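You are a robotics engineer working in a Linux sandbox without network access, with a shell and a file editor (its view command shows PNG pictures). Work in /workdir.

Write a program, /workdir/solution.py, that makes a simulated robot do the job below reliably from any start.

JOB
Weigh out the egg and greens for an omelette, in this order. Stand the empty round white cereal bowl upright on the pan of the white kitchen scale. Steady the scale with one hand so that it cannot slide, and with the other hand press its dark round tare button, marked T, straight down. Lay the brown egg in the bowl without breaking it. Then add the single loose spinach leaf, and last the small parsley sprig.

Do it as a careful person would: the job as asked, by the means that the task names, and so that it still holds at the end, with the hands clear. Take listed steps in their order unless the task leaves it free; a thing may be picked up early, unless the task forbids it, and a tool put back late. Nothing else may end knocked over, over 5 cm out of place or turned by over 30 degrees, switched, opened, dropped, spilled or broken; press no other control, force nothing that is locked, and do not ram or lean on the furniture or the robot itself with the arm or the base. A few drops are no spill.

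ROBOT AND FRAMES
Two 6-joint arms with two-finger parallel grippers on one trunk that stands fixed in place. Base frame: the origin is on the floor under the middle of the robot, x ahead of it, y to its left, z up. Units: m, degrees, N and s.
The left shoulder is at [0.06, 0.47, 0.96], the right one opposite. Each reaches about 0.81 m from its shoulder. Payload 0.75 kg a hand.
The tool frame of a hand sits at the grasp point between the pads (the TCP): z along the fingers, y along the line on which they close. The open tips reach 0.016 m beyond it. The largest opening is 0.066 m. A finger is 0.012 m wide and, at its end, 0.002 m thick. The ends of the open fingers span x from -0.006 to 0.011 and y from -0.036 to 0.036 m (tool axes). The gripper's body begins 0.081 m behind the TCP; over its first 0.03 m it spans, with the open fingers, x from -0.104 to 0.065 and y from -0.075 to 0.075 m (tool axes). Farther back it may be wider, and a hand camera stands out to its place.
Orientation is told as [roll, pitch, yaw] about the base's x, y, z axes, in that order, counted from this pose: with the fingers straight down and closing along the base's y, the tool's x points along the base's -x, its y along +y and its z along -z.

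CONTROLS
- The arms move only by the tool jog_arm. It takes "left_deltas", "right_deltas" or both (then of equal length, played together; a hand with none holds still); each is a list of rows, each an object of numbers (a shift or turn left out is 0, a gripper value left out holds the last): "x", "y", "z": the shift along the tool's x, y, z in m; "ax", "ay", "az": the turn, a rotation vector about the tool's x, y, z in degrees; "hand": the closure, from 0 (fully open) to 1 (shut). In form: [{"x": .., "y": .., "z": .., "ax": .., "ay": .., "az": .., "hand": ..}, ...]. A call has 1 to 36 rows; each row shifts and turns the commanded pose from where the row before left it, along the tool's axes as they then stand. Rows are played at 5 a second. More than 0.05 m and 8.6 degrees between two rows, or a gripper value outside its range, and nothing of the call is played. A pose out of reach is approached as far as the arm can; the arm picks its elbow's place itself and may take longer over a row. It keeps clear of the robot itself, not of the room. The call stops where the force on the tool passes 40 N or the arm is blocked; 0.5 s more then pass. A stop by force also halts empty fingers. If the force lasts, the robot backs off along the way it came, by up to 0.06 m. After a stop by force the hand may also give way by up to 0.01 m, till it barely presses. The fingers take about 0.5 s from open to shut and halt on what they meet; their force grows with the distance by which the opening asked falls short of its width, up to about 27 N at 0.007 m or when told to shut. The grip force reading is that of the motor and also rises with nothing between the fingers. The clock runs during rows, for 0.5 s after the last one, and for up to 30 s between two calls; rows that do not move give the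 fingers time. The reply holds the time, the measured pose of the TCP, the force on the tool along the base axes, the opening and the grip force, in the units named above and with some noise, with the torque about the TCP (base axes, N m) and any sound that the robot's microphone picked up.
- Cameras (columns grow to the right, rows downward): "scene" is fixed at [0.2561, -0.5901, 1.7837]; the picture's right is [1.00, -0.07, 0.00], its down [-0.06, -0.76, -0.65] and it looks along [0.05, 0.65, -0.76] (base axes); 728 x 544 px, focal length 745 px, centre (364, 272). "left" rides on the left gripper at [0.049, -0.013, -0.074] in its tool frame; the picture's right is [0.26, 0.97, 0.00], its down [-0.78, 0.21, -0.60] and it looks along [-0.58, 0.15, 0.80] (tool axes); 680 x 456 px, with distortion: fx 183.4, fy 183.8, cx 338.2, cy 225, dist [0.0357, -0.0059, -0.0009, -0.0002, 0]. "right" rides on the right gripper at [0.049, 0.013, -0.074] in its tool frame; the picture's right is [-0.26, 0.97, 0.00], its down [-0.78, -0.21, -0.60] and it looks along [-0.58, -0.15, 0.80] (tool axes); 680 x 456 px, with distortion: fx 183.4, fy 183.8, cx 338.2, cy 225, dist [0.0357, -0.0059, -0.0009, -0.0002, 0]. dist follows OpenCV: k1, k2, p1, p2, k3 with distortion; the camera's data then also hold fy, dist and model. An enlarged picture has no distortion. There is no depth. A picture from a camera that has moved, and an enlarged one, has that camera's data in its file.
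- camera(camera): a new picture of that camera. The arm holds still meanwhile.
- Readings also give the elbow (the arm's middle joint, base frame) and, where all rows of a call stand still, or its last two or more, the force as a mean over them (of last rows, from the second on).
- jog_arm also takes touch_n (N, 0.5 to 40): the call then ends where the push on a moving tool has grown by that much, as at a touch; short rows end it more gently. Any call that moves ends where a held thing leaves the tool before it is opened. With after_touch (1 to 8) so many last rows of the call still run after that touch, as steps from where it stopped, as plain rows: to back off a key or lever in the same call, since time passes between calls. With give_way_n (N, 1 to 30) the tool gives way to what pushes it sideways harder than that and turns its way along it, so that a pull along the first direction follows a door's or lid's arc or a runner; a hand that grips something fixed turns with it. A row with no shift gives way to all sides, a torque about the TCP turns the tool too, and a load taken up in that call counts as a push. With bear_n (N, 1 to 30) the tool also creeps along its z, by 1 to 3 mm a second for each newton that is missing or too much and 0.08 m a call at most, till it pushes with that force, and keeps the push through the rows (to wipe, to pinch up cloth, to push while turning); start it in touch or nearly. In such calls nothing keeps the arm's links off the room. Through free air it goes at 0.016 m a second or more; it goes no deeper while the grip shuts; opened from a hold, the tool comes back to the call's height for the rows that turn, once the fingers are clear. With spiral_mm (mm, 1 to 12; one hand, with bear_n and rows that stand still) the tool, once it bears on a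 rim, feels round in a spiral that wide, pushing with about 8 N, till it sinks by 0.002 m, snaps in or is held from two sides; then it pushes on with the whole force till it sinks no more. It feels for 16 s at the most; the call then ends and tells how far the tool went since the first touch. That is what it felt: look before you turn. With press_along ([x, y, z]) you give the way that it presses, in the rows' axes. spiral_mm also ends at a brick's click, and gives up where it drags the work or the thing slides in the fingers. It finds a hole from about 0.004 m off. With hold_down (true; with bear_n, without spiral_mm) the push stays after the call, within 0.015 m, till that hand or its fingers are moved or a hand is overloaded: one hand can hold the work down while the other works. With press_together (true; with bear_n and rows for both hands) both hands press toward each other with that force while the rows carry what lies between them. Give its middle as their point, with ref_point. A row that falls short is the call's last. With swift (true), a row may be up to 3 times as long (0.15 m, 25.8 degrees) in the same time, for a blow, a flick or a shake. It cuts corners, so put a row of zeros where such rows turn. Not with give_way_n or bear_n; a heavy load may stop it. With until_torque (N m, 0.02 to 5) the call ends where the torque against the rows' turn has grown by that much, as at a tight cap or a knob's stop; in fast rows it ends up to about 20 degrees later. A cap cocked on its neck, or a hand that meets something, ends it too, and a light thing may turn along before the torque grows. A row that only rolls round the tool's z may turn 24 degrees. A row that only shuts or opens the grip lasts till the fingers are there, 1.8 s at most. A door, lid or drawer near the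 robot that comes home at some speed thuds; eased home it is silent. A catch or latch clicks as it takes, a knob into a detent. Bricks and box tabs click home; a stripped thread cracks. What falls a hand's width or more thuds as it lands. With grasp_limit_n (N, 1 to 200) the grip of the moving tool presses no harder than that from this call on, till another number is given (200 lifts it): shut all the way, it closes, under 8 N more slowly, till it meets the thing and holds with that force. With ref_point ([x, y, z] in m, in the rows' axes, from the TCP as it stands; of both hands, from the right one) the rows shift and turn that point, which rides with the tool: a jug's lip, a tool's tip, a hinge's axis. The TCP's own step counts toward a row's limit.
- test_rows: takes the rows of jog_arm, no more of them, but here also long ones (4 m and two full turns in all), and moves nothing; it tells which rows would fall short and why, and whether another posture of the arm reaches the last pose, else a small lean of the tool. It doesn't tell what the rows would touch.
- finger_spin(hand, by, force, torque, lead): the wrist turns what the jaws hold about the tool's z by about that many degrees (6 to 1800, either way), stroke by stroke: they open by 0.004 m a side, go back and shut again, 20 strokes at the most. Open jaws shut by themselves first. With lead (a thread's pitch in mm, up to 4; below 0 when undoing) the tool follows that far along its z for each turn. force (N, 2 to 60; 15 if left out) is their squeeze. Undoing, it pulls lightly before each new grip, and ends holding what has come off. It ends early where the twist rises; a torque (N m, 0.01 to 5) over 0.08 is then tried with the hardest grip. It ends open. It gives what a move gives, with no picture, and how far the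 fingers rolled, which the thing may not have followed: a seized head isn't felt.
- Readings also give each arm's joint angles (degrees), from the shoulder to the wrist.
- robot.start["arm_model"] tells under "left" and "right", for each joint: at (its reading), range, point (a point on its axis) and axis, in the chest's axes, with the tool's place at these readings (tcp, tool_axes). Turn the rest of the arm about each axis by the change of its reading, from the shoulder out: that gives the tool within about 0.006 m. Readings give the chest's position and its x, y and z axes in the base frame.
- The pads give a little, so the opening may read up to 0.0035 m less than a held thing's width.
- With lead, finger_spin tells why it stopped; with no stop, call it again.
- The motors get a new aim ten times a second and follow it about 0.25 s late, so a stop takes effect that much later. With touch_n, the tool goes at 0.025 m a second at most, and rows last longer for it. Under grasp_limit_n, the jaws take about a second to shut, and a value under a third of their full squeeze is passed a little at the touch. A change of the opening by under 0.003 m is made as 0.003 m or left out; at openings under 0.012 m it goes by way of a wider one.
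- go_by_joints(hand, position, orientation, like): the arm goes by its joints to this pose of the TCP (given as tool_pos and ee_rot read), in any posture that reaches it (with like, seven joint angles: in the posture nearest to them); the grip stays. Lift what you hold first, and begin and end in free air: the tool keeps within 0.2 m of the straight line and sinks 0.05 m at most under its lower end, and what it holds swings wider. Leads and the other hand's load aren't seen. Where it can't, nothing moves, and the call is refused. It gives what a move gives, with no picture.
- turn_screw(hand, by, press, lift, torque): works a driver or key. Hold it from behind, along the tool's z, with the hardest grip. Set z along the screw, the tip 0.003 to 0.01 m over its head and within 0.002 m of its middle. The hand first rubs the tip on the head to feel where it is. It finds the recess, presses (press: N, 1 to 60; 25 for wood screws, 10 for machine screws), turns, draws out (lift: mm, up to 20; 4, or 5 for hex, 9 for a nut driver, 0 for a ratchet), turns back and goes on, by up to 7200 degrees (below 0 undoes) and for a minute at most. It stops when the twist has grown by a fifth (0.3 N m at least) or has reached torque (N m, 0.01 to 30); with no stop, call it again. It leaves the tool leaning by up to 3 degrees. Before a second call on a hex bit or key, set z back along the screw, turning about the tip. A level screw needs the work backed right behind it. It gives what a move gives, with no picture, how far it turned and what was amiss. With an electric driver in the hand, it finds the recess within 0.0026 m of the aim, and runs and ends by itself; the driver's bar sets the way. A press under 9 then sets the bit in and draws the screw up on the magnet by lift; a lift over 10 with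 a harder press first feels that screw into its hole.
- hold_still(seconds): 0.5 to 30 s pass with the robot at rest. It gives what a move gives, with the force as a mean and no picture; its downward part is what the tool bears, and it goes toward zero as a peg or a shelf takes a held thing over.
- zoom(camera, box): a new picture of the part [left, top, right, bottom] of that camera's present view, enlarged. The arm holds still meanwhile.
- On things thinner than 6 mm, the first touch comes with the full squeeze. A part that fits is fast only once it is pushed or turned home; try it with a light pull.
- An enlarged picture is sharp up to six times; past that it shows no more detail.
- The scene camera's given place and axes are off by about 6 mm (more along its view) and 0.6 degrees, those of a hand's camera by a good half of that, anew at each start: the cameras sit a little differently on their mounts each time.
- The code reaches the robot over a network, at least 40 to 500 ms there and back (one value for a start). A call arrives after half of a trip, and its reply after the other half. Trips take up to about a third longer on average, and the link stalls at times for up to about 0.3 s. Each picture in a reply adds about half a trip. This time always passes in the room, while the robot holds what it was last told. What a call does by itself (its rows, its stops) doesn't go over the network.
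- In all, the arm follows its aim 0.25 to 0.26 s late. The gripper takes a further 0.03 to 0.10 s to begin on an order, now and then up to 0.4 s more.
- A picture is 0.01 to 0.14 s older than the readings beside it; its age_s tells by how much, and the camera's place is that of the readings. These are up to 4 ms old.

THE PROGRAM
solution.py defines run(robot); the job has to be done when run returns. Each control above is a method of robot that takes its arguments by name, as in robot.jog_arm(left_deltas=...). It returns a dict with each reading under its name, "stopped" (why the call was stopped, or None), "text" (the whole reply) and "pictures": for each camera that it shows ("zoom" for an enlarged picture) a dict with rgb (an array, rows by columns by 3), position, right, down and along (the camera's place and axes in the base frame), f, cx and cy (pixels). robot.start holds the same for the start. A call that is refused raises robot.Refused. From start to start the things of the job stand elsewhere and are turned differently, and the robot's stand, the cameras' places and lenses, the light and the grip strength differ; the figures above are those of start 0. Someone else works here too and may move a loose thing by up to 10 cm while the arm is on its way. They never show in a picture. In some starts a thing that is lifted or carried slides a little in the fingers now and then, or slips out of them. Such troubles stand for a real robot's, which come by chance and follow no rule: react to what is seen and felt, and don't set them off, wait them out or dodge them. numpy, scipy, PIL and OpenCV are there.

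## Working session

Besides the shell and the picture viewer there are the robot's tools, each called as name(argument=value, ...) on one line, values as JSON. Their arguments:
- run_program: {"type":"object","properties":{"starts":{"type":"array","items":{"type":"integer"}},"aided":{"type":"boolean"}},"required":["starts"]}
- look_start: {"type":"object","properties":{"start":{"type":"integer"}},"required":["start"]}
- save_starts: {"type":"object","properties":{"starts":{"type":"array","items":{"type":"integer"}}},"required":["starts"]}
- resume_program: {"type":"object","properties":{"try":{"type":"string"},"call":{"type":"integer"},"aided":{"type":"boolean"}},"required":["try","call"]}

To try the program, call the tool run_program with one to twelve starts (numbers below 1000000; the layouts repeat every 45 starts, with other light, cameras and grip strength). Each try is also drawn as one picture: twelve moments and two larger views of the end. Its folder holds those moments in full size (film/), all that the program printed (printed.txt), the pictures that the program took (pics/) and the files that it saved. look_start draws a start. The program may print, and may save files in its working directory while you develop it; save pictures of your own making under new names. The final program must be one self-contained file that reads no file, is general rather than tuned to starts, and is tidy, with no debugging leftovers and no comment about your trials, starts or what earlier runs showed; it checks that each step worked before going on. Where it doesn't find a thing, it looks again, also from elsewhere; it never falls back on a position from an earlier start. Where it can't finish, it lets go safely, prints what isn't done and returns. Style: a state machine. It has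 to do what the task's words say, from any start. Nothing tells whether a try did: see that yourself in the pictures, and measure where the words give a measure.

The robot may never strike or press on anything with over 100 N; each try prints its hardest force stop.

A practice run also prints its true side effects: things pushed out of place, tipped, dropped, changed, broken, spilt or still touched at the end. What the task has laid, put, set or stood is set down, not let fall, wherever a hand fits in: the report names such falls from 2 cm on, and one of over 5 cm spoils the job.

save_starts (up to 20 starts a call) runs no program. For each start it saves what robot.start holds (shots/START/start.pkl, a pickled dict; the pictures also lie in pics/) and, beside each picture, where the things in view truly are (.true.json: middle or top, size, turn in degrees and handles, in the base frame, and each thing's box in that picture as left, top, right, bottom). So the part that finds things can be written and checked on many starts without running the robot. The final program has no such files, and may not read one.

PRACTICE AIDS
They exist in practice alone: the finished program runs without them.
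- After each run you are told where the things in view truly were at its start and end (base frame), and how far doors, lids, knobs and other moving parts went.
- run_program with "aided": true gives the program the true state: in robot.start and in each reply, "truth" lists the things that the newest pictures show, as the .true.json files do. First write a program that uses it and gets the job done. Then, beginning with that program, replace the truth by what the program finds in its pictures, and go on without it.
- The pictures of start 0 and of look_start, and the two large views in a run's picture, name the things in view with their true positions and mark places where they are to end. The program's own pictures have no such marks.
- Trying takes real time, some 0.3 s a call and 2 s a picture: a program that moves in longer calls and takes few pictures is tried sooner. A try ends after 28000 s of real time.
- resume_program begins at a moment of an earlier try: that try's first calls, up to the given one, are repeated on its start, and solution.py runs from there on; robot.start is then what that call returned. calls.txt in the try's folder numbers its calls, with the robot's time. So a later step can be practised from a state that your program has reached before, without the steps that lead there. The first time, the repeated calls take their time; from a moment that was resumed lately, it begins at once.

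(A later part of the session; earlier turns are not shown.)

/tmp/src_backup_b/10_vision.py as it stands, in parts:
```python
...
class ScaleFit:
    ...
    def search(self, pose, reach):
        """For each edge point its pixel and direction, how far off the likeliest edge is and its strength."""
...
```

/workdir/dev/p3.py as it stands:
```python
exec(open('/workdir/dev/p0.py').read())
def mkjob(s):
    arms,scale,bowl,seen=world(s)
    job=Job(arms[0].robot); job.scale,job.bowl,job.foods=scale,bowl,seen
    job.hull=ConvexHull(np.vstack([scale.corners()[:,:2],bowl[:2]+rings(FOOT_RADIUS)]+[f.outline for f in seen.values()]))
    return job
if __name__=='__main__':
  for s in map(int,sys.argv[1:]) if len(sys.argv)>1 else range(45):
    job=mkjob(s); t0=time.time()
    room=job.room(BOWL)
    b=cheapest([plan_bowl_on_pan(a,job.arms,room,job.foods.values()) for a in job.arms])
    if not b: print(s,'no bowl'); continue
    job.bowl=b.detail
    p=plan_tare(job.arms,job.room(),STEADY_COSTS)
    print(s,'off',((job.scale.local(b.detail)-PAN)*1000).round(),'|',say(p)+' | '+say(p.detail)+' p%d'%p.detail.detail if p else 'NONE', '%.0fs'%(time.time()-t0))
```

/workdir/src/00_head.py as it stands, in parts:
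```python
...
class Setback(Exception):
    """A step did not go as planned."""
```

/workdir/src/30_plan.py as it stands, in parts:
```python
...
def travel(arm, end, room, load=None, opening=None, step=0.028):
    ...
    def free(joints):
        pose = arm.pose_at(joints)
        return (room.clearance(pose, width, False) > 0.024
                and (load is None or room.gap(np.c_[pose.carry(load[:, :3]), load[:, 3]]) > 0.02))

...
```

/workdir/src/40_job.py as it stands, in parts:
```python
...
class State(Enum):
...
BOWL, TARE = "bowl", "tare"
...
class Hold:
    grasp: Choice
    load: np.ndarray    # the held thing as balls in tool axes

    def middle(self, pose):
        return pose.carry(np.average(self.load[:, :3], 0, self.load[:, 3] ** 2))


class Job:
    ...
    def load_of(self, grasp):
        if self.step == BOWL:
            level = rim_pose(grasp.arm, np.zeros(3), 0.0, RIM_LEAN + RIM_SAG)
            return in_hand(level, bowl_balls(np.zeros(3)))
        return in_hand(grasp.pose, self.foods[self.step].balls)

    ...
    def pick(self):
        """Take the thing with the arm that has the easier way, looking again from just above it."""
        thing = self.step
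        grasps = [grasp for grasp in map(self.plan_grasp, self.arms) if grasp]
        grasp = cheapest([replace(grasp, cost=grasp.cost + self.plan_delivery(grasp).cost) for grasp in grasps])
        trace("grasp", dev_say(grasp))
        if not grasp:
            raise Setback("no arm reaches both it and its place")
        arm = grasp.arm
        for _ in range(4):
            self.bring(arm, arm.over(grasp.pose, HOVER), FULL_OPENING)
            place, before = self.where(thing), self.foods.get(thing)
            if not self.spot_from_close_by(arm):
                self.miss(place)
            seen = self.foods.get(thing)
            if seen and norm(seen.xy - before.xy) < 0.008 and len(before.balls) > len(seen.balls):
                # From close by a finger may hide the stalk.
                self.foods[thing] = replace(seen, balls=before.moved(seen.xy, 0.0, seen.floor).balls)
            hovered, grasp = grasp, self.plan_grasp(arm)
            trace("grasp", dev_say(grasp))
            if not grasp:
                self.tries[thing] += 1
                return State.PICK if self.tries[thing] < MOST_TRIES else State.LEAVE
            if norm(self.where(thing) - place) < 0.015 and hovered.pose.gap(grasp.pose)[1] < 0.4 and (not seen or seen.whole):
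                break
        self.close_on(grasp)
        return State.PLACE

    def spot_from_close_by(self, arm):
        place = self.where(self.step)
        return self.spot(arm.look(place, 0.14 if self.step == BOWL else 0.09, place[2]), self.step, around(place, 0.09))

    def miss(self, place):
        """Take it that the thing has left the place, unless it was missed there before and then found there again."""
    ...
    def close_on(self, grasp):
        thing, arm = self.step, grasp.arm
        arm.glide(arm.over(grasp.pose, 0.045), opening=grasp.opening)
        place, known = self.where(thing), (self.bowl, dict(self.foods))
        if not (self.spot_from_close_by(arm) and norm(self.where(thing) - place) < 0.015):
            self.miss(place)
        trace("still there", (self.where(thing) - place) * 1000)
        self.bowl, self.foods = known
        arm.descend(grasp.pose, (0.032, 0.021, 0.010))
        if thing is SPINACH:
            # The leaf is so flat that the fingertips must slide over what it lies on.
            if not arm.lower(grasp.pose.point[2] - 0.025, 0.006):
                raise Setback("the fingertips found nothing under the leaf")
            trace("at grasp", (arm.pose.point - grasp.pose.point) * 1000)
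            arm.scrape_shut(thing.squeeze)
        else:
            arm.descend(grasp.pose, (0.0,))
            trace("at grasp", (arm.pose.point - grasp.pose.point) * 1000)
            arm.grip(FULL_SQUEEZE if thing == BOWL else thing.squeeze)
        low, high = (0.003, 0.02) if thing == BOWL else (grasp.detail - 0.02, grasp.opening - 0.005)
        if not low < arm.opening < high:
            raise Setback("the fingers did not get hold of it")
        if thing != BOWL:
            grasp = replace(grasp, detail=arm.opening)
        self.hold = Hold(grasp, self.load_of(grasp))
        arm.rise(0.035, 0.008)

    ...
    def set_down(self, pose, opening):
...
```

```bash
cd /workdir; grep -n "" runs/032_start102/log.txt | cut -c1-210 | sed -n 30,130p; sed -n 1,70p runs/032_start102/calls.txt | cut -c1-120 | tail -45
```

```text
30:     miss [-0.03 -0.57  0.82  0.08 -0.27 -0.39] drag [0.08 0.74 0.63 0.17 0.25 0.1 ] [-1.  1.  1. -1. -1. -1.]
31:  look left v004
32:sight left 0.9327 [1.1389 1.6915 2.2497] [0.9641 0.3092 0.0478]
33:calibrate left 9.9383 [-0.3 -1.3  2.2  1.2 -2.   0.3] [-9.4705 27.1525]
34:===== SURVEY cereal bowl
35:  jog left 27.2000 17 [0.306  0.5016 1.1393] L 0.463 F 14 7.5000 o 0.0661   | [0.426, 0.329, 0.934] tilt 0
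36:     miss [-1.3   0.75 -1.77  1.14  0.9  -0.99] drag [0.08 0.51 0.63 0.36 0.45 0.1 ] [ 1. -1.  1.  1.  1.  1.]
37:  look scene v005
38:scale (Scale(xy=array([0.539 , 0.0939]), angle=np.float64(3.1177332010249064)), np.float32(0.9953728))
39:bowl [(np.float64(0.771170171101888), array([0.4148, 0.3709, 0.9   ]))]
40:food egg (array([ 0.499 , -0.1243]), 124, np.float64(0.054), np.float64(0.042), True, 0.9)
41:food spinach leaf (array([ 0.3551, -0.1341]), -142, np.float64(0.056), np.float64(0.04), True, 0.9)
42:food parsley sprig (array([0.3665, 0.1553]), 145, np.float64(0.076), np.float64(0.036), True, 0.9)
43:===== NEXT cereal bowl
44:===== LOOK cereal bowl
45:  jog left 31.1000 8 [0.438  0.3636 1.1113] L 0.542 F 19 -10.0000 o 0.0661   | [0.426, 0.329, 0.934] tilt 0
46:     miss [ 0.29 -0.15  1.56 -0.44 -0.2   0.44] drag [0.08 0.5  0.18 0.36 0.45 0.1 ] [-1.   1.  -1.   0.8 -1.  -1. ]
47:  look left v006
48:bowl [(np.float64(0.5847070146315169), array([0.4158, 0.3568, 0.9   ]))]
49:===== PICK cereal bowl
50:grasp left cost 1.8 lean 16 L 0.310 roll 83 at [0.349  0.3754 0.953 ] open 0.042 [0.4158 0.3568 0.9   ]
51:  jog left 36.4000 15 [0.3429 0.3792 1.0353] L 0.338 F 12 4.4000 o 0.0661   | [0.426, 0.329, 0.934] tilt 0
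52:     miss [-0.1  -0.02  0.63 -0.18 -0.5   0.32] drag [0.08 0.51 0.36 0.36 0.45 0.2 ] [-1. -1.  1.  1. -1.  1.]
53:  look left v007
54:bowl [(np.float64(0.8011894226074219), array([0.4102, 0.3593, 0.9   ]))]
55:grasp left cost 0.0 lean 16 L 0.305 roll 83 at [0.3434 0.3778 0.953 ] open 0.042 [0.4102 0.3593 0.9   ]
56:  jog left 38.4000 4 [0.3403 0.3776 1.0024] L 0.329 F 8 7.6000 o 0.0420   | [0.432, 0.387, 0.934] tilt 0 MOVED cereal bowl [0.426, 0.329, 0.934]->[0.432, 0.387, 0.934]
57:     miss [ 0.16  0.51 -0.25  0.16  0.42 -0.45] drag [0.08 0.66 0.36 0.36 0.45 0.2 ] [-1.   1.   1.  -0.4 -1.   1. ]
58:  look left v008
59:bowl [(np.float64(0.5298657008579799), array([0.4197, 0.4278, 0.9   ]))]
60:SETBACK it is no longer where it was
61:===== RECOVER cereal bowl
62:===== NEXT cereal bowl
63:===== LOOK cereal bowl
64:  jog left 42.7000 16 [0.4384 0.4251 1.1008] L 0.529 F 21 -10.9000 o 0.0661   | [0.436, 0.419, 0.934] tilt 0 MOVED cereal bowl [0.432, 0.387, 0.934]->[0.436, 0.419, 0.934]
65:     miss [-0.21  0.04 -0.74  0.6  -0.03 -0.15] drag [0.08 0.66 0.59 0.36 0.44 0.24] [ 1.  1. -1. -1.  1. -1.]
66:  look left v009
67:bowl [(np.float64(0.678727658589681), array([0.4259, 0.446 , 0.9   ]))]
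68:===== PICK cereal bowl
69:grasp left cost 1.8 lean 16 L 0.305 roll 82 at [0.3566 0.448  0.953 ] open 0.042 [0.4259 0.446  0.9   ]
70:  jog left 47.9000 15 [0.3475 0.4506 1.0294] L 0.323 F 13 6.0000 o 0.0661   | [0.436, 0.419, 0.934] tilt 0
71:     miss [ 0.11  0.22 -0.38 -0.58  0.13 -0.01] drag [0.08 0.59 0.47 0.19 0.4  0.24] [-1. -1.  1.  1. -1.  1.]
72:  look left v010
73:bowl [(np.float64(0.66150635939378), array([0.4196, 0.4471, 0.9   ]))]
74:grasp left cost 0.0 lean 16 L 0.300 roll 82 at [0.3503 0.449  0.953 ] open 0.042 [0.4196 0.4471 0.9   ]
75:  jog left 49.7000 3 [0.3474 0.4504 1.0006] L 0.320 F 5 4.6000 o 0.0420   | [0.436, 0.419, 0.934] tilt 0
76:     miss [-0.14  0.1   0.1  -0.02 -0.29  0.55] drag [0.08 0.63 0.47 0.19 0.32 0.1 ] [ 1.  1.  1. -1.  1. -1.]
77:  look left v011
78:bowl [(np.float64(0.6713736464337605), array([0.4187, 0.447 , 0.9   ]))]
79:still there [-0.9 -0.1  0. ]
80:  jog left 51.5000 3 [0.3491 0.4474 0.985 ] L 0.320 F 5 1.1000 o 0.0420   | [0.436, 0.419, 0.934] tilt 0
81:     miss [ 0.31 -0.2  -0.06  0.05  0.1  -0.05] drag [0.08 0.63 0.47 0.19 0.29 0.1 ] [-1.  1.  1. -1. -1.  1.]
82:  jog left 52.8000 3 [0.3492 0.4506 0.9744] L 0.320 F 9 -3.4000 o 0.0420   | [0.436, 0.419, 0.934] tilt 0
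83:     miss [-0.28 -0.02 -0.02  0.03 -0.28 -0.  ] drag [0.08 0.63 0.47 0.19 0.29 0.1 ] [ 1.   1.   0.5  0.   0.5 -1. ]
84:  jog left 54.1000 3 [0.3523 0.4493 0.9643] L 0.320 F 5 2.6000 o 0.0420   | [0.436, 0.419, 0.934] tilt 0
85:     miss [-0.11  0.    0.05 -0.03  0.47 -0.24] drag [0.11 0.63 0.47 0.19 0.29 0.1 ] [-1.   1.   0.3  0.7 -1.  -1. ]
86:  jog left 55.4000 3 [0.3498 0.4482 0.9528] L 0.320 F 4 3.4000 o 0.0420   | [0.436, 0.419, 0.934] tilt 0
87:     miss [ 0.3  -0.08  0.08 -0.23 -0.24  0.3 ] drag [0.11 0.63 0.47 0.19 0.22 0.1 ] [-1.   1.   0.8  0.   1.  -1. ]
88:at grasp [-0.4954 -0.838  -0.1867]
89:  jog left 56.7000 2 [0.3498 0.4479 0.9527] L 0.320 F 6 6.3000 o 0.0101   | [0.436, 0.42, 0.934] tilt 1
90:  jog left 57.5000 1 [0.3498 0.4479 0.9527] L 0.320 F 7 6.4000 o 0.0101   | [0.436, 0.42, 0.934] tilt 1
91:  jog left 59.5000 6 [0.347  0.4487 0.9827] L 0.319 F 11 -6.4000 o 0.0032   | [0.436, 0.422, 0.95] tilt 2
92:     miss [-0.08 -0.97 -0.12  0.04 -0.44  0.54] drag [0.11 0.92 0.47 0.19 0.22 0.1 ] [-1.  -1.   0.8  0.   1.  -1. ]
93:===== PLACE cereal bowl
94:  look scene v012
95:scale (Scale(xy=array([0.5393, 0.0936]), angle=np.float64(3.1196850176190494)), np.float32(0.9121024))
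96:goal left cost 1.8 lean 22 L 0.508 roll 87 at [0.4906 0.1393 0.971 ] open 0.042 [0.5473 0.0993 0.918 ]
97:  jog left 66.2000 21 [0.4924 0.1427 1.0108] L 0.538 F 24 -6.8000 o 0.0035   | [0.582, 0.139, 0.966] tilt 48
98:     miss [-0.   -0.15  0.84 -1.23 -0.61  0.58] drag [0.11 0.87 0.47 0.19 0.22 0.27] [-1.  1. -1. -1.  1.  1.]
99:  look scene v013
100:scale (Scale(xy=array([0.5399, 0.0915]), angle=np.float64(3.1029287851150906)), np.float32(0.87216425))
101:  jog left 68.1000 3 [0.4891 0.1382 0.9951] L 0.535 F 8 7.3000 o 0.0032   | [0.586, 0.126, 0.966] tilt 48
102:     miss [ 0.19  0.19 -0.2  -0.01  0.4  -0.07] drag [0.11 0.87 0.41 0.19 0.12 0.27] [-1.  1.  1. -1. -1.  1.]
103:  jog left 69.4000 3 [0.4912 0.1383 0.9874] L 0.537 F 22 -2.1000 o 0.0032   | [0.59, 0.121, 0.966] tilt 47
104:     miss [ 0.03  0.3   0.48  0.02 -0.11 -0.04] drag [0.12 0.87 0.27 0.19 0.12 0.27] [ 1.  1. -1. -1.  1. -0.]
105:  jog left 70.3000 1 [0.4912 0.1386 0.9859] L 0.537 F 12 4.7000 o 0.0032   | [0.59, 0.121, 0.966] tilt 47
106:  jog left 71.9000 1 [0.491  0.1383 0.9734] L 0.537 F 3 0.3000 o 0.0000  STOP stopped in row 1 (left hand): the held thing left the tool; the commanded pose is now the measured one | [0.619, 0.174, 0.945] t
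107:SETBACK the left arm was stopped in row 1 (left hand): the held thing left the tool
108:===== RECOVER cereal bowl
109:  jog left 73.3000 3 [0.4904 0.1388 0.9884] L 0.537 F 17 -0.3000 o 0.0000   | [0.62, 0.176, 0.944] tilt 20
110:     miss [-0.01 -0.61  0.07  0.03 -0.16  0.02] drag [0.12 0.87 0.27 0.19 0.12 0.27] [ 0. -1.  0.  0.  0.  0.]
111:  jog left 74.2000 1 [0.4904 0.1388 0.9887] L 0.537 F 16 0.1000 o 0.0000   | [0.62, 0.176, 0.944] tilt 20
112:  jog left 75.3000 2 [0.4903 0.1388 0.9889] L 0.537 F 21 1.4000 o 0.0199   | [0.62, 0.176, 0.944] tilt 20
113:  jog left 76.6000 3 [0.4887 0.1402 1.0085] L 0.537 F 8 -6.4000 o 0.0199   | [0.62, 0.176, 0.944] tilt 20
114:     miss [-0.02 -0.19 -0.02  0.06 -0.21 -0.08] drag [0.12 0.87 0.27 0.19 0.12 0.27] [ 0. -1.  0.  0.  0.  0.]
115:===== NEXT cereal bowl
116:===== LOOK cereal bowl
117:  jog left 80.3000 15 [0.4945 0.1401 1.1101] L 0.564 F 8 -7.1000 o 0.0655   | [0.62, 0.176, 0.944] tilt 20
118:     miss [-0.06  0.27 -0.22 -0.16  0.06 -0.03] drag [0.12 0.87 0.27 0.19 0.12 0.27] [ 1. -1. -1.  1.  1. -1.]
119:  look left v014
120:scale (Scale(xy=array([0.5388, 0.0939]), angle=np.float64(3.1093254367799785)), np.float32(0.0952381))
121:bowl [(np.float64(0.2975172105726305), array([0.6129, 0.2195, 0.9   ]))]
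122:  jog left 82.6000 5 [0.4365 0.183  1.1996] L 0.563 F 13 3.7000 o 0.0655   | [0.62, 0.176, 0.944] tilt 20
123:     miss [-0.07  1.   -0.55  0.2   0.77  0.16] drag [0.14 0.87 0.27 0.19 0.12 0.27] [-1.  -1.  -1.   0.6  1.  -1. ]
124:  look left v015
125:scale (Scale(xy=array([0.5399, 0.0923]), angle=np.float64(3.102332452311399)), np.float32(0.53990066))
126:bowl [(np.float64(0.19436006546020507), array([0.6068, 0.2091, 0.9   ]))]
127:  jog left 87.0000 14 [0.3077 0.5033 1.145 ] L 0.467 F 15 7.4000 o 0.0655   | [0.62, 0.176, 0.944] tilt 20
128:     miss [-1.45  0.54 -0.47  0.85  0.41 -1.51] drag [0.08 0.87 0.18 0.19 0.12 0.1 ] [ 1. -1.  1.  1.  1.  1.]
129:  look scene v016
130:scale (Scale(xy=array([0.5405, 0.0914]), angle=np.float64(3.095815952998369)), np.float32(0.61712044))
26 49.9 s zoom
27 51.5 s jog_arm
28 52.8 s jog_arm
29 54.1 s jog_arm
30 55.4 s jog_arm
31 56.7 s jog_arm
32 57.5 s jog_arm
33 59.5 s jog_arm
34 59.6 s zoom
35 66.2 s jog_arm
36 66.4 s zoom
37 68.1 s jog_arm
38 69.4 s jog_arm
39 70.3 s jog_arm
40 71.9 s jog_arm
41 73.3 s jog_arm
42 74.2 s jog_arm
43 75.3 s jog_arm
44 76.6 s jog_arm
45 80.3 s jog_arm
46 80.5 s zoom
47 82.6 s jog_arm
48 82.8 s zoom
49 87.0 s jog_arm
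50 87.2 s zoom
51 92.2 s jog_arm
52 92.3 s zoom
53 95.5 s jog_arm
54 95.6 s zoom
55 99.1 s jog_arm
56 102.8 s jog_arm
57 103.0 s zoom
58 106.1 s jog_arm
59 106.3 s zoom
60 109.6 s jog_arm
61 113.7 s jog_arm
62 113.9 s zoom
63 116.2 s jog_arm
64 116.3 s zoom
65 120.7 s jog_arm
66 120.8 s zoom
67 125.9 s jog_arm
68 126.1 s zoom
69 129.2 s jog_arm
70 129.4 s zoom
```

```bash
cd /workdir; cat > dev/bo.py <<'EOF'
"""Opening while the bowl is held."""
import sys, glob, re
for pat in sys.argv[1:]:
    for d in sorted(glob.glob(f"runs/{pat}_start*")):
        try: lines = open(d + "/log.txt").read().split("\n")
        except Exception: continue
        on = False; seq = []; tl = []
        for l in lines:
            if l.startswith("====="):
                bowl = "cereal bowl" in l
            if l.startswith("at grasp") and bowl: on = True; seq = []; tl = []
            elif l.startswith("landed") and on or (on and l.startswith("SETBACK")):
                on = False
                s = [seq[0]] + [b for a, b in zip(seq, seq[1:]) if abs(a - b) > 0.00025]
                print(d[5:], " ".join("%.1f" % (1000 * v) for v in s), "| min %.1f max %.1f" % (1000*min(seq), 1000*max(seq)), "| tilt", " ".join(tl[::2]), l[:40] if l.startswith("SET") else "")
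            elif on and l.startswith("  jog"):
                seq.append(float(re.search(r" o ([\d.]+)", l).group(1)))
                m = re.search(r"tilt ([\d.]+)", l)
                if m: tl.append("%.0f" % float(m.group(1)))
EOF
python3 dev/bo.py 027 028 029 030 031 032
```

```text
027_start11 10.8 10.4 10.0 | min 10.0 max 10.8 | tilt 1 2 5 4 4 4 
027_start14 10.6 10.9 10.6 | min 10.6 max 10.9 | tilt 1 5 6 4 4 
027_start3 10.0 9.0 | min 9.0 max 10.0 | tilt 1 2 5 2 1 
027_start31 9.9 9.6 | min 9.6 max 9.9 | tilt 1 2 5 3 3 
027_start31 9.9 3.1 | min 3.1 max 9.9 | tilt 0 0 7 4 4 
027_start31 9.9 9.1 8.8 | min 8.8 max 9.9 | tilt 0 5 3 1 1 1 
027_start31 9.9 9.6 | min 9.6 max 9.9 | tilt 0 3 4 2 1 0 
027_start31 9.9 9.6 | min 9.6 max 9.9 | tilt 0 4 4 1 0 0 0 
027_start31 9.9 8.8 | min 8.8 max 9.9 | tilt 1 4 2 1 1 
027_start31 9.9 9.6 | min 9.6 max 9.9 | tilt 0 1 4 3 2 2 
027_start31 9.9 15.1 9.1 | min 9.1 max 15.1 | tilt 0 17 7 5 6 
027_start31 9.9 9.6 | min 9.6 max 9.9 | tilt 0 4 3 1 1 0 
027_start31 9.9 9.6 | min 9.6 max 9.9 | tilt 0 4 3 1 0 1 0 
027_start31 9.9 9.6 | min 9.6 max 9.9 | tilt 0 1 6 3 2 2 
027_start31 9.9 9.6 | min 9.6 max 9.9 | tilt 1 1 5 3 2 
027_start31 9.9 8.8 | min 8.8 max 9.9 | tilt 1 5 1 1 2 0 
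027_start46 9.9 | min 9.9 max 9.9 | tilt 1 2 6 4 3 
027_start47 10.3 | min 10.3 max 10.3 | tilt 1 2 3 3 3 2 
027_start49 10.1 | min 9.9 max 10.1 | tilt 1 2 2 1 1 
027_start50 10.1 9.7 | min 9.7 max 10.1 | tilt 2 2 2 1 
027_start51 10.0 9.7 | min 9.7 max 10.0 | tilt 0 3 5 3 2 2 
027_start52 10.3 9.8 | min 9.8 max 10.3 | tilt 0 4 5 3 2 
027_start53 10.0 9.7 | min 9.7 max 10.0 | tilt 0 1 5 2 1 1 
027_start54 9.9 | min 9.9 max 9.9 | tilt 1 2 6 3 3 
027_start54 10.8 | min 10.6 max 10.8 | tilt 1 2 6 3 2 2 
028_start56 11.2 10.9 | min 10.9 max 11.2 | tilt 0 1 5 3 2 2 
028_start57 11.0 | min 10.8 max 11.0 | tilt 0 1 5 3 2 
028_start58 10.1 10.6 9.5 | min 9.5 max 10.6 | tilt 1 3 6 4 
028_start59 9.9 10.1 4.3 | min 4.3 max 10.1 | tilt 3 5 6 5 9 
028_start60 10.3 9.9 | min 9.9 max 10.3 | tilt 2 1 6 4 3 3 
028_start60 9.9 | min 9.9 max 9.9 | tilt 0 2 5 2 1 1 
028_start61 10.2 9.0 | min 9.0 max 10.2 | tilt 0 2 3 2 0 1 
028_start62 10.9 | min 10.8 max 10.9 | tilt 0 1 5 3 2 2 
028_start63 10.6 | min 10.4 max 10.6 | tilt 1 3 5 2 2 
028_start64 9.9 | min 9.9 max 9.9 | tilt 1 3 6 3 2 2 
028_start64 9.9 8.6 | min 8.6 max 9.9 | tilt 1 6 3 1 2 1 
028_start65 10.7 10.3 | min 10.3 max 10.7 | tilt 0 3 5 3 3 2 
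028_start65 10.7 9.1 | min 9.0 max 10.7 | tilt 0 4 5 2 1 1 1 
028_start66 9.9 15.6 3.1 | min 3.1 max 15.6 | tilt 1 17 5 4 
028_start67 10.0 | min 9.8 max 10.0 | tilt 1 2 3 3 2 
030_start68 10.8 9.6 | min 9.6 max 10.8 | tilt 0 3 3 1 1 
030_start69 9.9 | min 9.9 max 9.9 | tilt 0 4 5 3 3 
030_start70 10.6 | min 10.5 max 10.6 | tilt 0 1 5 3 2 2 
030_start70 10.0 9.3 | min 9.2 max 10.0 | tilt 2 2 8 5 4 4 
030_start71 10.6 | min 10.4 max 10.6 | tilt 3 4 7 5 4 4 
030_start71 9.9 9.1 | min 9.1 max 9.9 | tilt 1 3 6 3 3 2 2 
030_start72 11.2 10.9 | min 10.9 max 11.2 | tilt 0 1 4 2 2 2 
030_start73 10.0 | min 10.0 max 10.0 | tilt 0 6 1 2 2 
030_start74 9.9 | min 9.9 max 9.9 | tilt 0 0 5 3 2 2 
030_start75 10.4 8.9 | min 8.9 max 10.4 | tilt 1 3 1 1 1 
030_start76 9.9 9.6 9.9 | min 9.6 max 9.9 | tilt 0 1 5 2 2 2 
030_start76 11.2 9.6 | min 9.6 max 11.2 | tilt 0 3 2 2 2 
030_start77 10.1 9.8 | min 9.8 max 10.1 | tilt 1 2 2 2 1 0 
030_start77 10.9 9.1 8.8 | min 8.8 max 10.9 | tilt 0 4 5 2 1 0 0 
030_start78 10.0 9.7 | min 9.7 max 10.0 | tilt 3 2 4 2 2 
030_start79 10.4 8.9 | min 8.9 max 10.4 | tilt 0 4 1 2 2 
031_start80 10.1 | min 9.8 max 10.1 | tilt 1 2 6 5 4 3 
031_start81 10.8 | min 10.6 max 10.8 | tilt 0 2 5 3 2 2 2 
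031_start81 9.9 | min 9.7 max 9.9 | tilt 0 0 7 5 4 3 3 
031_start81 10.3 8.5 | min 8.5 max 10.3 | tilt 1 7 3 0 1 1 
031_start82 10.8 10.5 | min 10.5 max 10.8 | tilt 1 2 5 3 2 2 
031_start83 10.3 10.0 | min 10.0 max 10.3 | tilt 0 3 3 1 1 
031_start84 9.7 10.1 10.5 10.1 | min 9.7 max 10.5 | tilt 0 1 2 4 0 0 
031_start84 11.3 10.1 9.7 | min 9.7 max 11.3 | tilt 1 6 2 1 1 2 
031_start85 9.9 | min 9.8 max 9.9 | tilt 0 0 4 2 2 2 
031_start86 10.2 9.9 | min 9.9 max 10.2 | tilt 2 1 1 1 1 0 
031_start87 11.0 | min 10.8 max 11.0 | tilt 0 1 4 3 2 2 
031_start88 9.9 | min 9.9 max 9.9 | tilt 0 1 5 2 2 
031_start89 10.0 | min 10.0 max 10.0 | tilt 1 4 5 4 3 
031_start90 9.8 | min 9.8 max 9.8 | tilt 1 1 3 1 1 0 
031_start98 9.7 | min 9.7 max 9.9 | tilt 0 5 6 5 4 4 
032_start102 10.1 3.2 3.5 3.2 0.0 | min 0.0 max 10.1 | tilt 1 2 48 47 SETBACK the left arm was stopped in row 
032_start115 10.1 9.6 | min 9.6 max 10.1 | tilt 1 2 4 3 2 2 
032_start115 11.2 10.9 9.6 | min 9.6 max 11.2 | tilt 0 3 3 2 1 
032_start116 10.2 9.9 8.9 | min 8.9 max 10.2 | tilt 1 4 0 2 2 0 
032_start116 10.9 10.6 | min 10.6 max 10.9 | tilt 0 2 5 4 3 2 3 
032_start117 10.4 | min 10.4 max 10.4 | tilt 1 2 4 3 3 
032_start119 9.9 | min 9.9 max 9.9 | tilt 0 2 3 2 2 2 
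032_start123 10.4 | min 10.4 max 10.4 | tilt 1 4 5 4 3 
032_start126 10.1 9.8 | min 9.8 max 10.1 | tilt 1 2 5 3 2 2 
032_start126 10.1 9.8 | min 9.8 max 10.1 | tilt 1 7 1 2 2 1 0 
032_start129 10.7 | min 10.7 max 10.7 | tilt 0 1 7 4 3 3 
032_start129 9.9 9.6 | min 9.6 max 9.9 | tilt 2 3 7 5 4 4 4 
032_start134 10.8 | min 10.8 max 10.8 | tilt 0 2 5 3 3 
032_start91 9.7 14.0 9.7 | min 9.7 max 14.0 | tilt 1 13 5 4 4 
```

```bash
cd /workdir; cat > dev/bo2.py <<'EOF'
import sys, re
d = sys.argv[1]
lines = open(f"runs/{d}/log.txt").read().split("\n")
on = False; buf = []
for l in lines:
    if l.startswith("====="): bowl = "cereal bowl" in l
    if l.startswith("at grasp") and bowl: on = True; buf = []
    if on and not l.startswith("     miss") and not l.startswith("  look"): buf.append(l[:170])
    if on and (l.startswith("landed") or l.startswith("SETBACK")):
        on = False
        os_ = [float(m) for b in buf for m in re.findall(r" o ([\d.]+)", b)]
        if min(os_) < 0.007 or max(os_) > 0.013: print("\n".join(buf)); print()
EOF
for d in 027_start31 028_start59 028_start66 032_start91; do echo "#### $d"; python3 dev/bo2.py $d; done; sed -n 1,60p runs/032_start102/printed.txt
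```

```text
#### 027_start31
at grasp [0.2009 0.3386 1.6242]
  jog left 83.9000 2 [0.4518 0.0812 0.9537] L 0.523 F 7 2.0000 o 0.0099   | [0.505, 0.042, 0.934] tilt 0
  jog left 84.7000 1 [0.4518 0.0811 0.9537] L 0.523 F 7 1.7000 o 0.0099   | [0.505, 0.042, 0.934] tilt 0
  jog left 86.4000 6 [0.4496 0.0825 0.9815] L 0.523 F 17 -3.6000 o 0.0031   | [0.504, 0.044, 0.951] tilt 0
  jog left 87.4000 2 [0.4496 0.083  0.9843] L 0.523 F 16 -6.6000 o 0.0031   | [0.504, 0.044, 0.954] tilt 0
===== PLACE cereal bowl
scale (Scale(xy=array([ 0.5947, -0.1298]), angle=np.float64(0.05144075786832864)), np.float32(1.0))
goal left cost 28.2 lean 22 L 0.507 roll 88 at [0.449  0.0819 0.953 ] open 0.042 [0.5   0.035 0.9  ]
  jog left 92.5000 3 [0.4479 0.0828 0.9898] L 0.500 F 23 -0.7000 o 0.0031   | [0.504, 0.042, 0.968] tilt 7
scale (Scale(xy=array([ 0.5947, -0.1298]), angle=np.float64(0.05142101150792954)), np.float32(1.0))
  jog left 94.0000 3 [0.449  0.0817 0.972 ] L 0.499 F 17 -5.4000 o 0.0031   | [0.505, 0.041, 0.948] tilt 5
  jog left 95.2000 3 [0.4489 0.0817 0.9659] L 0.500 F 17 -5.1000 o 0.0031   | [0.505, 0.041, 0.941] tilt 4
  jog left 96.0000 1 [0.4492 0.0812 0.9618] L 0.500 F 18 -6.1000 o 0.0031   | [0.505, 0.041, 0.936] tilt 4
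  jog left 96.8000 1 [0.4494 0.0811 0.9617] L 0.501 F 20 -2.6000 o 0.0031   | [0.505, 0.041, 0.936] tilt 4
  jog left 97.5000 1 [0.45   0.0812 0.9618] L 0.501 F 19 1.2000 o 0.0031   | [0.505, 0.041, 0.936] tilt 4
landed 0.0065 [ 1.037  -0.7808  8.7959]

at grasp [-0.0093 -0.5627  2.0889]
  jog left 325.4000 2 [0.4532 0.0752 0.9548] L 0.528 F 12 0.2000 o 0.0099   | [0.507, 0.037, 0.934] tilt 0
  jog left 326.1000 1 [0.4533 0.0751 0.9548] L 0.529 F 12 1.1000 o 0.0099   | [0.507, 0.037, 0.934] tilt 0
  jog left 327.9000 6 [0.4527 0.075  0.9873] L 0.528 F 10 -3.1000 o 0.0151   | [0.501, 0.04, 0.942] tilt 17
===== PLACE cereal bowl
scale (Scale(xy=array([ 0.5947, -0.1298]), angle=np.float64(0.05124280294904923)), np.float32(1.0))
goal left cost 28.2 lean 22 L 0.507 roll 88 at [0.449  0.0819 0.953 ] open 0.042 [0.5   0.035 0.9  ]
  jog left 333.6000 3 [0.4469 0.0852 0.9801] L 0.499 F 23 -0.8000 o 0.0091   | [0.504, 0.043, 0.961] tilt 7
scale (Scale(xy=array([ 0.5947, -0.1298]), angle=np.float64(0.05150001884601009)), np.float32(0.999327))
  jog left 335.0000 2 [0.4496 0.0814 0.978 ] L 0.500 F 19 -5.7000 o 0.0091   | [0.507, 0.039, 0.96] tilt 7
  jog left 336.2000 3 [0.4489 0.082  0.964 ] L 0.499 F 5 3.9000 o 0.0091   | [0.506, 0.04, 0.944] tilt 6
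  jog left 337.0000 1 [0.4481 0.0828 0.958 ] L 0.499 F 13 -1.5000 o 0.0091   | [0.505, 0.041, 0.937] tilt 5
  jog left 337.7000 1 [0.4485 0.0824 0.9576] L 0.499 F 5 4.8000 o 0.0091   | [0.505, 0.04, 0.937] tilt 6
  jog left 338.6000 1 [0.4486 0.0823 0.9571] L 0.499 F 11 3.8000 o 0.0091   | [0.505, 0.04, 0.938] tilt 6
landed 0.0059 [-0.3648  0.3195  4.1463]

#### 028_start59
at grasp [0.0487 0.4814 1.558 ]
  jog left 43.6000 2 [0.2677 0.3496 0.9532] L 0.297 F 4 3.6000 o 0.0099   | [0.357, 0.307, 0.936] tilt 3
  jog left 44.5000 1 [0.2676 0.3497 0.953 ] L 0.297 F 5 4.1000 o 0.0098   | [0.357, 0.307, 0.936] tilt 3
  jog left 46.3000 6 [0.2651 0.3515 0.9874] L 0.295 F 15 0.2000 o 0.0101   | [0.356, 0.308, 0.975] tilt 5
===== PLACE cereal bowl
scale (Scale(xy=array([0.4407, 0.0138]), angle=np.float64(-3.1373271674646253)), np.float32(0.9732172))
goal left cost 0.7 lean 22 L 0.500 roll 87 at [0.4023 0.0595 0.971 ] open 0.042 [0.4488 0.0081 0.918 ]
  jog left 52.0000 20 [0.3999 0.0615 1.004 ] L 0.530 F 24 -7.9000 o 0.0101   | [0.477, -0.002, 0.986] tilt 7
scale (Scale(xy=array([0.441 , 0.0138]), angle=np.float64(3.143890224418235)), np.float32(0.5659685))
  jog left 53.4000 2 [0.4007 0.0593 0.9938] L 0.530 F 6 3.7000 o 0.0101   | [0.478, -0.004, 0.974] tilt 6
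  jog left 54.6000 3 [0.4025 0.0599 0.9794] L 0.529 F 4 0.4000 o 0.0101   | [0.479, -0.003, 0.958] tilt 5
  jog left 55.4000 1 [0.4024 0.0598 0.9764] L 0.529 F 6 2.1000 o 0.0101   | [0.479, -0.003, 0.955] tilt 5
  jog left 56.2000 1 [0.4031 0.0595 0.9758] L 0.529 F 16 -1.2000 o 0.0099   | [0.48, -0.003, 0.956] tilt 6
  jog left 57.1000 1 [0.4036 0.0589 0.9751] L 0.529 F 11 7.1000 o 0.0043   | [0.479, -0.002, 0.957] tilt 9
landed 0.0069 [ 1.298  -0.6724  4.0654]

#### 028_start66
at grasp [ 0.1311 -0.0445  1.3785]
  jog left 45.3000 2 [0.3498 0.2322 0.9543] L 0.393 F 6 1.3000 o 0.0099   | [0.419, 0.176, 0.934] tilt 1
  jog left 46.2000 1 [0.3498 0.2321 0.9544] L 0.393 F 6 1.8000 o 0.0099   | [0.419, 0.176, 0.934] tilt 1
  jog left 48.0000 6 [0.3495 0.2337 0.9881] L 0.393 F 10 -6.5000 o 0.0156   | [0.412, 0.183, 0.948] tilt 17
===== PLACE cereal bowl
scale (Scale(xy=array([ 0.4455, -0.0007]), angle=np.float64(-3.144774708994457)), np.float32(0.97911745))
goal left cost 0.8 lean 22 L 0.508 roll 90 at [0.4055 0.0509 0.971 ] open 0.042 [ 0.4517 -0.0008  0.918 ]
  jog left 52.5000 12 [0.4052 0.0552 0.9997] L 0.526 F 24 -9.2000 o 0.0031   | [0.466, -0.011, 0.975] tilt 6
scale (Scale(xy=array([ 0.4449, -0.0005]), angle=np.float64(3.138335403740591)), np.float32(0.72629064))
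  jog left 53.9000 2 [0.4043 0.0509 0.9947] L 0.528 F 24 -7.8000 o 0.0031   | [0.464, -0.016, 0.969] tilt 5
  jog left 55.1000 3 [0.4057 0.0503 0.9823] L 0.529 F 3 0.9000 o 0.0031   | [0.465, -0.016, 0.955] tilt 4
  jog left 55.9000 1 [0.406  0.0503 0.9811] L 0.529 F 7 2.2000 o 0.0031   | [0.465, -0.016, 0.954] tilt 4
  jog left 56.8000 1 [0.406  0.0503 0.9809] L 0.529 F 22 -0.9000 o 0.0031   | [0.465, -0.016, 0.954] tilt 4
landed 0.0066 [ 0.5392 -0.5864  9.8821]

#### 032_start91
at grasp [1.7238 0.0659 2.1775]
  jog left 46.5000 2 [0.3678 0.2671 0.9547] L 0.355 F 6 4.3000 o 0.0097   | [0.428, 0.244, 0.934] tilt 1
  jog left 47.4000 1 [0.3678 0.2671 0.9546] L 0.354 F 6 4.6000 o 0.0097   | [0.428, 0.244, 0.934] tilt 1
  jog left 49.3000 6 [0.3657 0.2677 0.9844] L 0.354 F 15 -4.4000 o 0.0140   | [0.42, 0.244, 0.949] tilt 13
===== PLACE cereal bowl
scale (Scale(xy=array([0.4799, 0.0019]), angle=np.float64(2.397698505734525)), np.float32(0.9920273))
goal left cost 0.3 lean 22 L 0.542 roll 87 at [0.4394 0.0307 0.971 ] open 0.042 [ 0.4868 -0.0199  0.918 ]
  jog left 54.3000 16 [0.4391 0.0327 1.    ] L 0.535 F 24 -9.0000 o 0.0097   | [0.493, -0.008, 0.984] tilt 6
scale (Scale(xy=array([0.4797, 0.0017]), angle=np.float64(2.3982756794033704)), np.float32(0.68655777))
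  jog left 55.9000 2 [0.4388 0.0304 0.9925] L 0.534 F 3 2.9000 o 0.0097   | [0.492, -0.011, 0.976] tilt 5
  jog left 57.2000 3 [0.4398 0.0311 0.9803] L 0.532 F 4 3.2000 o 0.0097   | [0.493, -0.01, 0.963] tilt 5
  jog left 58.1000 1 [0.4402 0.0322 0.9744] L 0.532 F 12 -3.1000 o 0.0097   | [0.494, -0.008, 0.956] tilt 4
  jog left 59.1000 1 [0.4407 0.032  0.9733] L 0.532 F 4 3.4000 o 0.0097   | [0.494, -0.008, 0.955] tilt 4
  jog left 60.0000 1 [0.4408 0.0321 0.9724] L 0.532 F 8 3.9000 o 0.0097   | [0.494, -0.008, 0.954] tilt 4
landed 0.0051 [1.3374 1.3939 1.4386]

While standing the bowl on the scale: it is no longer where it was.
While standing the bowl on the scale: the left arm was stopped in row 1 (left hand): the held thing left the tool.
While standing the bowl on the scale: it is not in sight.
While standing the bowl on the scale: it is not in sight.
While standing the bowl on the scale: it is not in sight.
While standing the bowl on the scale: it is not in sight.
Not done: standing the bowl on the scale; taring the scale; laying the egg in the bowl; adding the spinach leaf; adding the parsley sprig.
```

```bash
cd /workdir; cat > dev/slips.py <<'EOF'
import sys, glob, re
n = 0
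for pat in sys.argv[1:]:
    for d in sorted(glob.glob(f"runs/{pat}_start*")):
        try: lines = open(d + "/log.txt").read().split("\n")
        except Exception: continue
        n += 1
        thing = None; t0 = None; k0 = 0
        for k, l in enumerate(lines):
            if l.startswith("====="): thing = l[6:]
            if l.startswith("at grasp"): k0 = k
            if l.startswith("SETBACK") and ("left the tool" in l or "slipped" in l or "get hold" in l):
                js = [x for x in lines[k0:k] if x.startswith("  jog")]
                print(d[5:], thing, "|", l[8:70], "|", " ".join("%s:z%s:o%.1f" % (x.split()[2][:-3], re.search(r"\[.*? ([\d.]+) *\]", x).group(1)[:5], 1000 * float(re.search(r" o ([\d.]+)", x).group(1))) for x in js[-5:]))
print(n)
EOF
python3 dev/slips.py 024 025 026 027 028 029 030 031 032; cat dev/p9.py
```

```text
025_start34 PICK spinach leaf | the left arm was stopped in row 1 (left hand): the held thing  | 279.1:z0.915:o62.7 281.6:z0.915:o39.3 282.4:z0.915:o39.3 284.1:z0.920:o30.6
025_start34 RECOVER spinach leaf | the left arm was stopped in row 1 (left hand): the held thing  | 279.1:z0.915:o62.7 281.6:z0.915:o39.3 282.4:z0.915:o39.3 284.1:z0.920:o30.6 284.9:z0.920:o22.2
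025_start35 PICK cereal bowl | the fingers did not get hold of it | 42.2:z0.952:o0.0 43.0:z0.952:o0.0
025_start35 PLACE spinach leaf | the right arm was stopped in row 1 (right hand): the held thin | 186.0:z1.059:o39.2 188.1:z0.998:o39.2 189.3:z0.985:o39.2 190.1:z0.982:o39.2 191.6:z0.976:o23.1
025_start38 PICK spinach leaf | the right arm was stopped in row 6 (right hand): the held thin | 214.0:z0.918:o40.0 214.7:z0.918:o40.0 215.5:z0.918:o40.0 216.3:z0.921:o40.0 219.0:z0.958:o22.3
025_start39 PICK parsley sprig | the left arm was stopped in row 4 (left hand): the held thing  | 330.9:z0.919:o29.3 332.0:z0.919:o29.3 334.4:z0.940:o10.3
025_start39 PLACE parsley sprig | it slipped from the fingers | 330.9:z0.919:o29.3 332.0:z0.919:o29.3 334.4:z0.940:o10.3 335.5:z0.940:o9.9 337.5:z0.959:o0.0
026_start1 PLACE parsley sprig | the left arm was stopped in row 3 (left hand): the held thing  | 272.6:z0.924:o31.9 274.4:z0.960:o31.9 280.3:z1.065:o31.9 282.4:z1.017:o31.6 283.9:z1.006:o22.4
026_start40 PICK parsley sprig | the right arm was stopped in row 5 (right hand): the held thin | 270.3:z0.924:o27.0 271.4:z0.924:o27.0 273.7:z0.951:o10.2
027_start3 PLACE parsley sprig | the right arm was stopped in row 1 (right hand): the held thin | 275.2:z1.005:o32.1 276.9:z0.992:o32.0 278.0:z0.991:o32.1 279.2:z0.983:o30.6 280.6:z0.984:o4.7
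027_start47 PLACE parsley sprig | it slipped from the fingers | 229.3:z0.926:o49.0 230.1:z0.926:o49.0 231.9:z0.940:o31.2 233.7:z0.963:o0.0
027_start49 PLACE parsley sprig | the left arm was stopped in row 15 (left hand): the held thing | 214.0:z0.921:o31.9 214.8:z0.921:o31.9 216.7:z0.957:o31.9 221.5:z0.991:o11.4
027_start50 PLACE spinach leaf | the right arm was stopped in row 1 (right hand): the held thin | 217.8:z0.998:o39.6 219.3:z0.985:o39.6 220.4:z0.980:o39.6 221.4:z0.978:o39.6 223.0:z0.974:o21.6
028_start58 PLACE spinach leaf | the right arm was stopped in row 10 (right hand): the held thi | 185.9:z0.918:o40.0 186.8:z0.918:o40.0 187.7:z0.918:o40.0 189.7:z0.950:o40.0 194.2:z1.053:o11.4
028_start60 PLACE parsley sprig | the right arm was stopped in row 1 (right hand): the held thin | 317.4:z0.967:o33.1 322.2:z1.05:o30.8 324.7:z1.002:o30.8 326.4:z0.995:o30.4 328.3:z0.981:o24.7
028_start60 PLACE parsley sprig | the right arm was stopped in row 3 (right hand): the held thin | 330.5:z0.998:o18.2 331.4:z0.999:o18.2 333.4:z1.053:o18.2 335.9:z0.994:o18.2 337.9:z0.989:o14.8
028_start66 PLACE spinach leaf | the right arm was stopped in row 15 (right hand): the held thi | 180.3:z0.911:o39.5 181.2:z0.912:o39.5 182.1:z0.912:o39.5 183.9:z0.947:o39.5 189.0:z1.048:o14.8
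028_start66 PLACE parsley sprig | the left arm was stopped in row 1 (left hand): the held thing  | 253.3:z0.958:o28.9 257.8:z1.065:o28.9 260.1:z1.013:o28.9 261.3:z1.003:o28.9 263.7:z0.998:o0.0
028_start67 PLACE parsley sprig | the right arm was stopped in row 11 (right hand): the held thi | 233.5:z0.921:o32.0 234.4:z0.921:o32.0 236.2:z0.951:o32.0 240.7:z1.029:o0.7
030_start69 PICK parsley sprig | the left arm was stopped in row 5 (left hand): the held thing  | 241.2:z0.922:o23.9 242.1:z0.922:o23.9 244.1:z0.945:o0.0
031_start89 PLACE spinach leaf | the right arm was stopped in row 17 (right hand): the held thi | 217.8:z0.918:o39.4 218.8:z0.918:o39.4 219.9:z0.918:o39.4 221.9:z0.954:o39.4 227.8:z1.056:o22.0
032_start102 PLACE cereal bowl | the left arm was stopped in row 1 (left hand): the held thing  | 66.2:z1.010:o3.5 68.1:z0.995:o3.2 69.4:z0.987:o3.2 70.3:z0.985:o3.2 71.9:z0.973:o0.0
032_start134 PLACE parsley sprig | the left arm was stopped in row 28 (left hand): the held thing | 224.5:z0.920:o31.6 225.3:z0.920:o31.4 227.2:z0.956:o31.4 235.0:z1.061:o3.2
85
exec(open('/workdir/dev/p3.py').read().split("if __name__")[0])
from scipy.optimize import differential_evolution
job=mkjob(31); room0=job.room(BOWL); sc=job.scale; arm=job.arms[1]
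btn=at(sc.place(BUTTON),BUTTON_TOP); out=arm.outward(btn)
maxoff=float(sys.argv[1]); opening=float(sys.argv[2]); Lmax=float(sys.argv[3])
def build(x):
    lean,swerve,spin,r,a=x
    axes=tool_axes(out+swerve+spin,lean,out+swerve)
    off=r*heading(a)
    off=np.clip(off,-(PAN_HALF-FOOT_RADIUS),PAN_HALF-FOOT_RADIUS)
    pose=Pose(btn-axes@lowest_tip(axes,opening),axes)
    return pose,replace(room0,bowl=at(sc.place(PAN+off),SCALE_TOP),floor=SCALE_TOP),off
def clear(room,pose):
    local=gripper_surface(round(1000*opening),0.009); pts=pose.carry(local)
    d=replace(room,bowl=None).distance(pts,local[:,2]>TIP-.025)
    o=pts-room.bowl; rr=norm(o[:,:2]); h=o[:,2]
    wall=np.interp(h,BOWL_WALL[1:,1],BOWL_WALL[1:,0])+WALL_HALF
    side=(rr-wall)*np.interp(h,[0,.04,.068],[.6,.85,1]); top=h-BOWL_HEIGHT
    b=np.where((side>0)&(top>0),np.hypot(side,top),np.maximum(side,top))
    return min(d.min(),b.min())
def f(x):
    pose,room,off=build(x)
    L=norm(pose.point-HAND*pose.axes[:,2]-arm.shoulder)
    c=clear(room,pose)
    pen=0
    if opening>0:
        ys=opening*abs(pose.axes[2,1]); pen=max(0,.008-ys)*5
    return -c+5*max(L-Lmax,0)+(0 if arm.reaches(pose) else .05)+pen
r=differential_evolution(f,[(.5,1.4),(-1,1),(-3.1,3.1),(0,maxoff),(-np.pi,np.pi)],seed=1,popsize=25,maxiter=80,tol=1e-4,polish=False)
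pose,room,off=build(r.x)
print(sys.argv[1:],'clear %.4f'%-r.fun,'lean,swerve,spin',np.degrees(r.x[:3]).round(),'off',(off*1000).round(),'L %.3f'%norm(pose.point-HAND*pose.axes[:,2]-arm.shoulder),'q',np.degrees(arm.joints_for(pose)).round())
beside=room.also(arm_balls(arm,pose,opening))
pl=np.array([[-.102,v] for v in (-.06,-.03,0,.03,.052,.07)]+[[u,.079] for u in (-.08,-.05,-.02,.01)])
st=plan_touch(job.arms[0],beside,at(sc.place(pl),SCALE_TOP),np.zeros(len(pl)),np.radians(35),2)
print('   steady',say(st) if st else None, pl[st.detail] if st else '')
```

```bash
cd /workdir; cat > dev/eo.py <<'EOF'
"""Opening and offset while a food is held."""
import sys, glob, re, numpy as np
name = sys.argv[1]
for pat in sys.argv[2:]:
    for d in sorted(glob.glob(f"runs/{pat}_start*")):
        try: lines = open(d + "/log.txt").read().split("\n")
        except Exception: continue
        on = False
        for l in lines:
            if l.startswith("====="): mine = name in l
            if l.startswith("at grasp") and mine: on = True; seq = []; ds = []
            elif on and (l.startswith("landed") or l.startswith("SETBACK")):
                on = False
                if len(seq) > 3 and (np.ptp(seq[1:]) > 0.0015 or (ds and np.ptp(ds[1:]) > 0.009)):
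                    print(d[5:], "o", " ".join("%.1f" % (1000 * v) for v in seq), "| dz", " ".join("%.0f" % (1000 * v) for v in ds), l[:40])
            elif on and l.startswith("  jog"):
                seq.append(float(re.search(r" o ([\d.]+)", l).group(1)))
                m = re.search(r"\| \[(.*?)\]", l)
                if m: ds.append(float(re.search(r"\[.*? ([\d.]+) *\]", l).group(1)) - float(m.group(1).split(",")[2]))
EOF
python3 dev/eo.py egg 028 030 031 032
```

```text
028_start65 o 39.3 39.3 39.3 39.3 39.3 38.6 38.6 38.6 38.6 38.6 36.7 36.7 | dz 6 6 6 8 8 7 6 6 6 6 1 1 landed 0.0058 [ 1.7116  2.7506 -4.986 ]
031_start86 o 38.6 38.6 38.6 38.6 37.1 37.1 37.1 37.1 37.1 37.1 37.1 | dz 3 3 3 3 5 4 4 4 4 4 3 landed 0.0055 [ 0.8974 -0.0597 -1.8687]
032_start117 o 41.0 41.0 40.7 40.7 40.7 40.7 40.7 40.7 40.7 40.3 40.0 40.0 38.5 38.5 | dz 4 4 4 4 5 5 5 4 4 5 3 4 0 -0 landed 0.0053 [-0.4856 -0.3517 -6.8836]
```

```bash
cd /workdir; cp -r src /tmp/src_backup_c; python3 - <<'EOF'
import re
p='src/40_job.py'; s=open(p).read()
s=s.replace("""        self.close_on(grasp)
        return State.PLACE
""","""        self.close_on(grasp)
        if thing == BOWL and abs(arm.opening - self.hold.grasp.detail) > 0.0025:
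            # Held by its lip alone, the bowl would hang low and swing about.
            self.set_down(grasp.pose, grasp.opening)
            self.hold = None
            raise Setback("it slid in the fingers and was set back")
        return State.PLACE
""")
s=s.replace("""        if thing != BOWL:
            grasp = replace(grasp, detail=arm.opening)
        self.hold = Hold(grasp, self.load_of(grasp))
""","""        self.hold = Hold(replace(grasp, detail=arm.opening), self.load_of(grasp))
""")
s=s.replace("""    grasp: Choice
    load: np.ndarray    # the held thing as balls in tool axes
""","""    grasp: Choice       # its detail is the opening at which the fingers came to rest
    load: np.ndarray    # the held thing as balls in tool axes
""")
open(p,'w').write(s)
p='src/30_plan.py'; s=open(p).read()
s=s.replace("load[:, 3]]) > 0.02))","load[:, 3]]) > 0.028))")
open(p,'w').write(s)
EOF
python3 build.py; grep -n "0.028" src/30_plan.py; cat build.py; sed -n 1,60p dev/p3.py
```

```text
built 1938 lines
25:        half = np.interp(back, [0.0, 0.03, 0.06], [TIP_HALF_WIDTH, 0.016, 0.028])
360:def travel(arm, end, room, load=None, opening=None, step=0.028):
373:                and (load is None or room.gap(np.c_[pose.carry(load[:, :3]), load[:, 3]]) > 0.028))
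import glob,sys,re
final='final' in sys.argv
extra=[a for a in sys.argv[1:] if a.endswith('.py')]
parts=[]
for f in sorted(glob.glob('/workdir/src/*.py'))+extra:
    if final and 'dev' in f.split('/')[-1]: continue
    t=open(f).read()
    if final: t=''.join(l for l in t.splitlines(True) if not l.lstrip().startswith('trace('))
    parts.append(t.rstrip('\n')+'\n')
open('/workdir/solution.py','w').write('\n\n'.join(parts))
compile(open('/workdir/solution.py').read(),'solution.py','exec')
print('built',sum(p.count('\n') for p in parts),'lines')
exec(open('/workdir/dev/p0.py').read())
def mkjob(s):
    arms,scale,bowl,seen=world(s)
    job=Job(arms[0].robot); job.scale,job.bowl,job.foods=scale,bowl,seen
    job.hull=ConvexHull(np.vstack([scale.corners()[:,:2],bowl[:2]+rings(FOOT_RADIUS)]+[f.outline for f in seen.values()]))
    return job
if __name__=='__main__':
  for s in map(int,sys.argv[1:]) if len(sys.argv)>1 else range(45):
    job=mkjob(s); t0=time.time()
    room=job.room(BOWL)
    b=cheapest([plan_bowl_on_pan(a,job.arms,room,job.foods.values()) for a in job.arms])
    if not b: print(s,'no bowl'); continue
    job.bowl=b.detail
    p=plan_tare(job.arms,job.room(),STEADY_COSTS)
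    print(s,'off',((job.scale.local(b.detail)-PAN)*1000).round(),'|',say(p)+' | '+say(p.detail)+' p%d'%p.detail.detail if p else 'NONE', '%.0fs'%(time.time()-t0))
```

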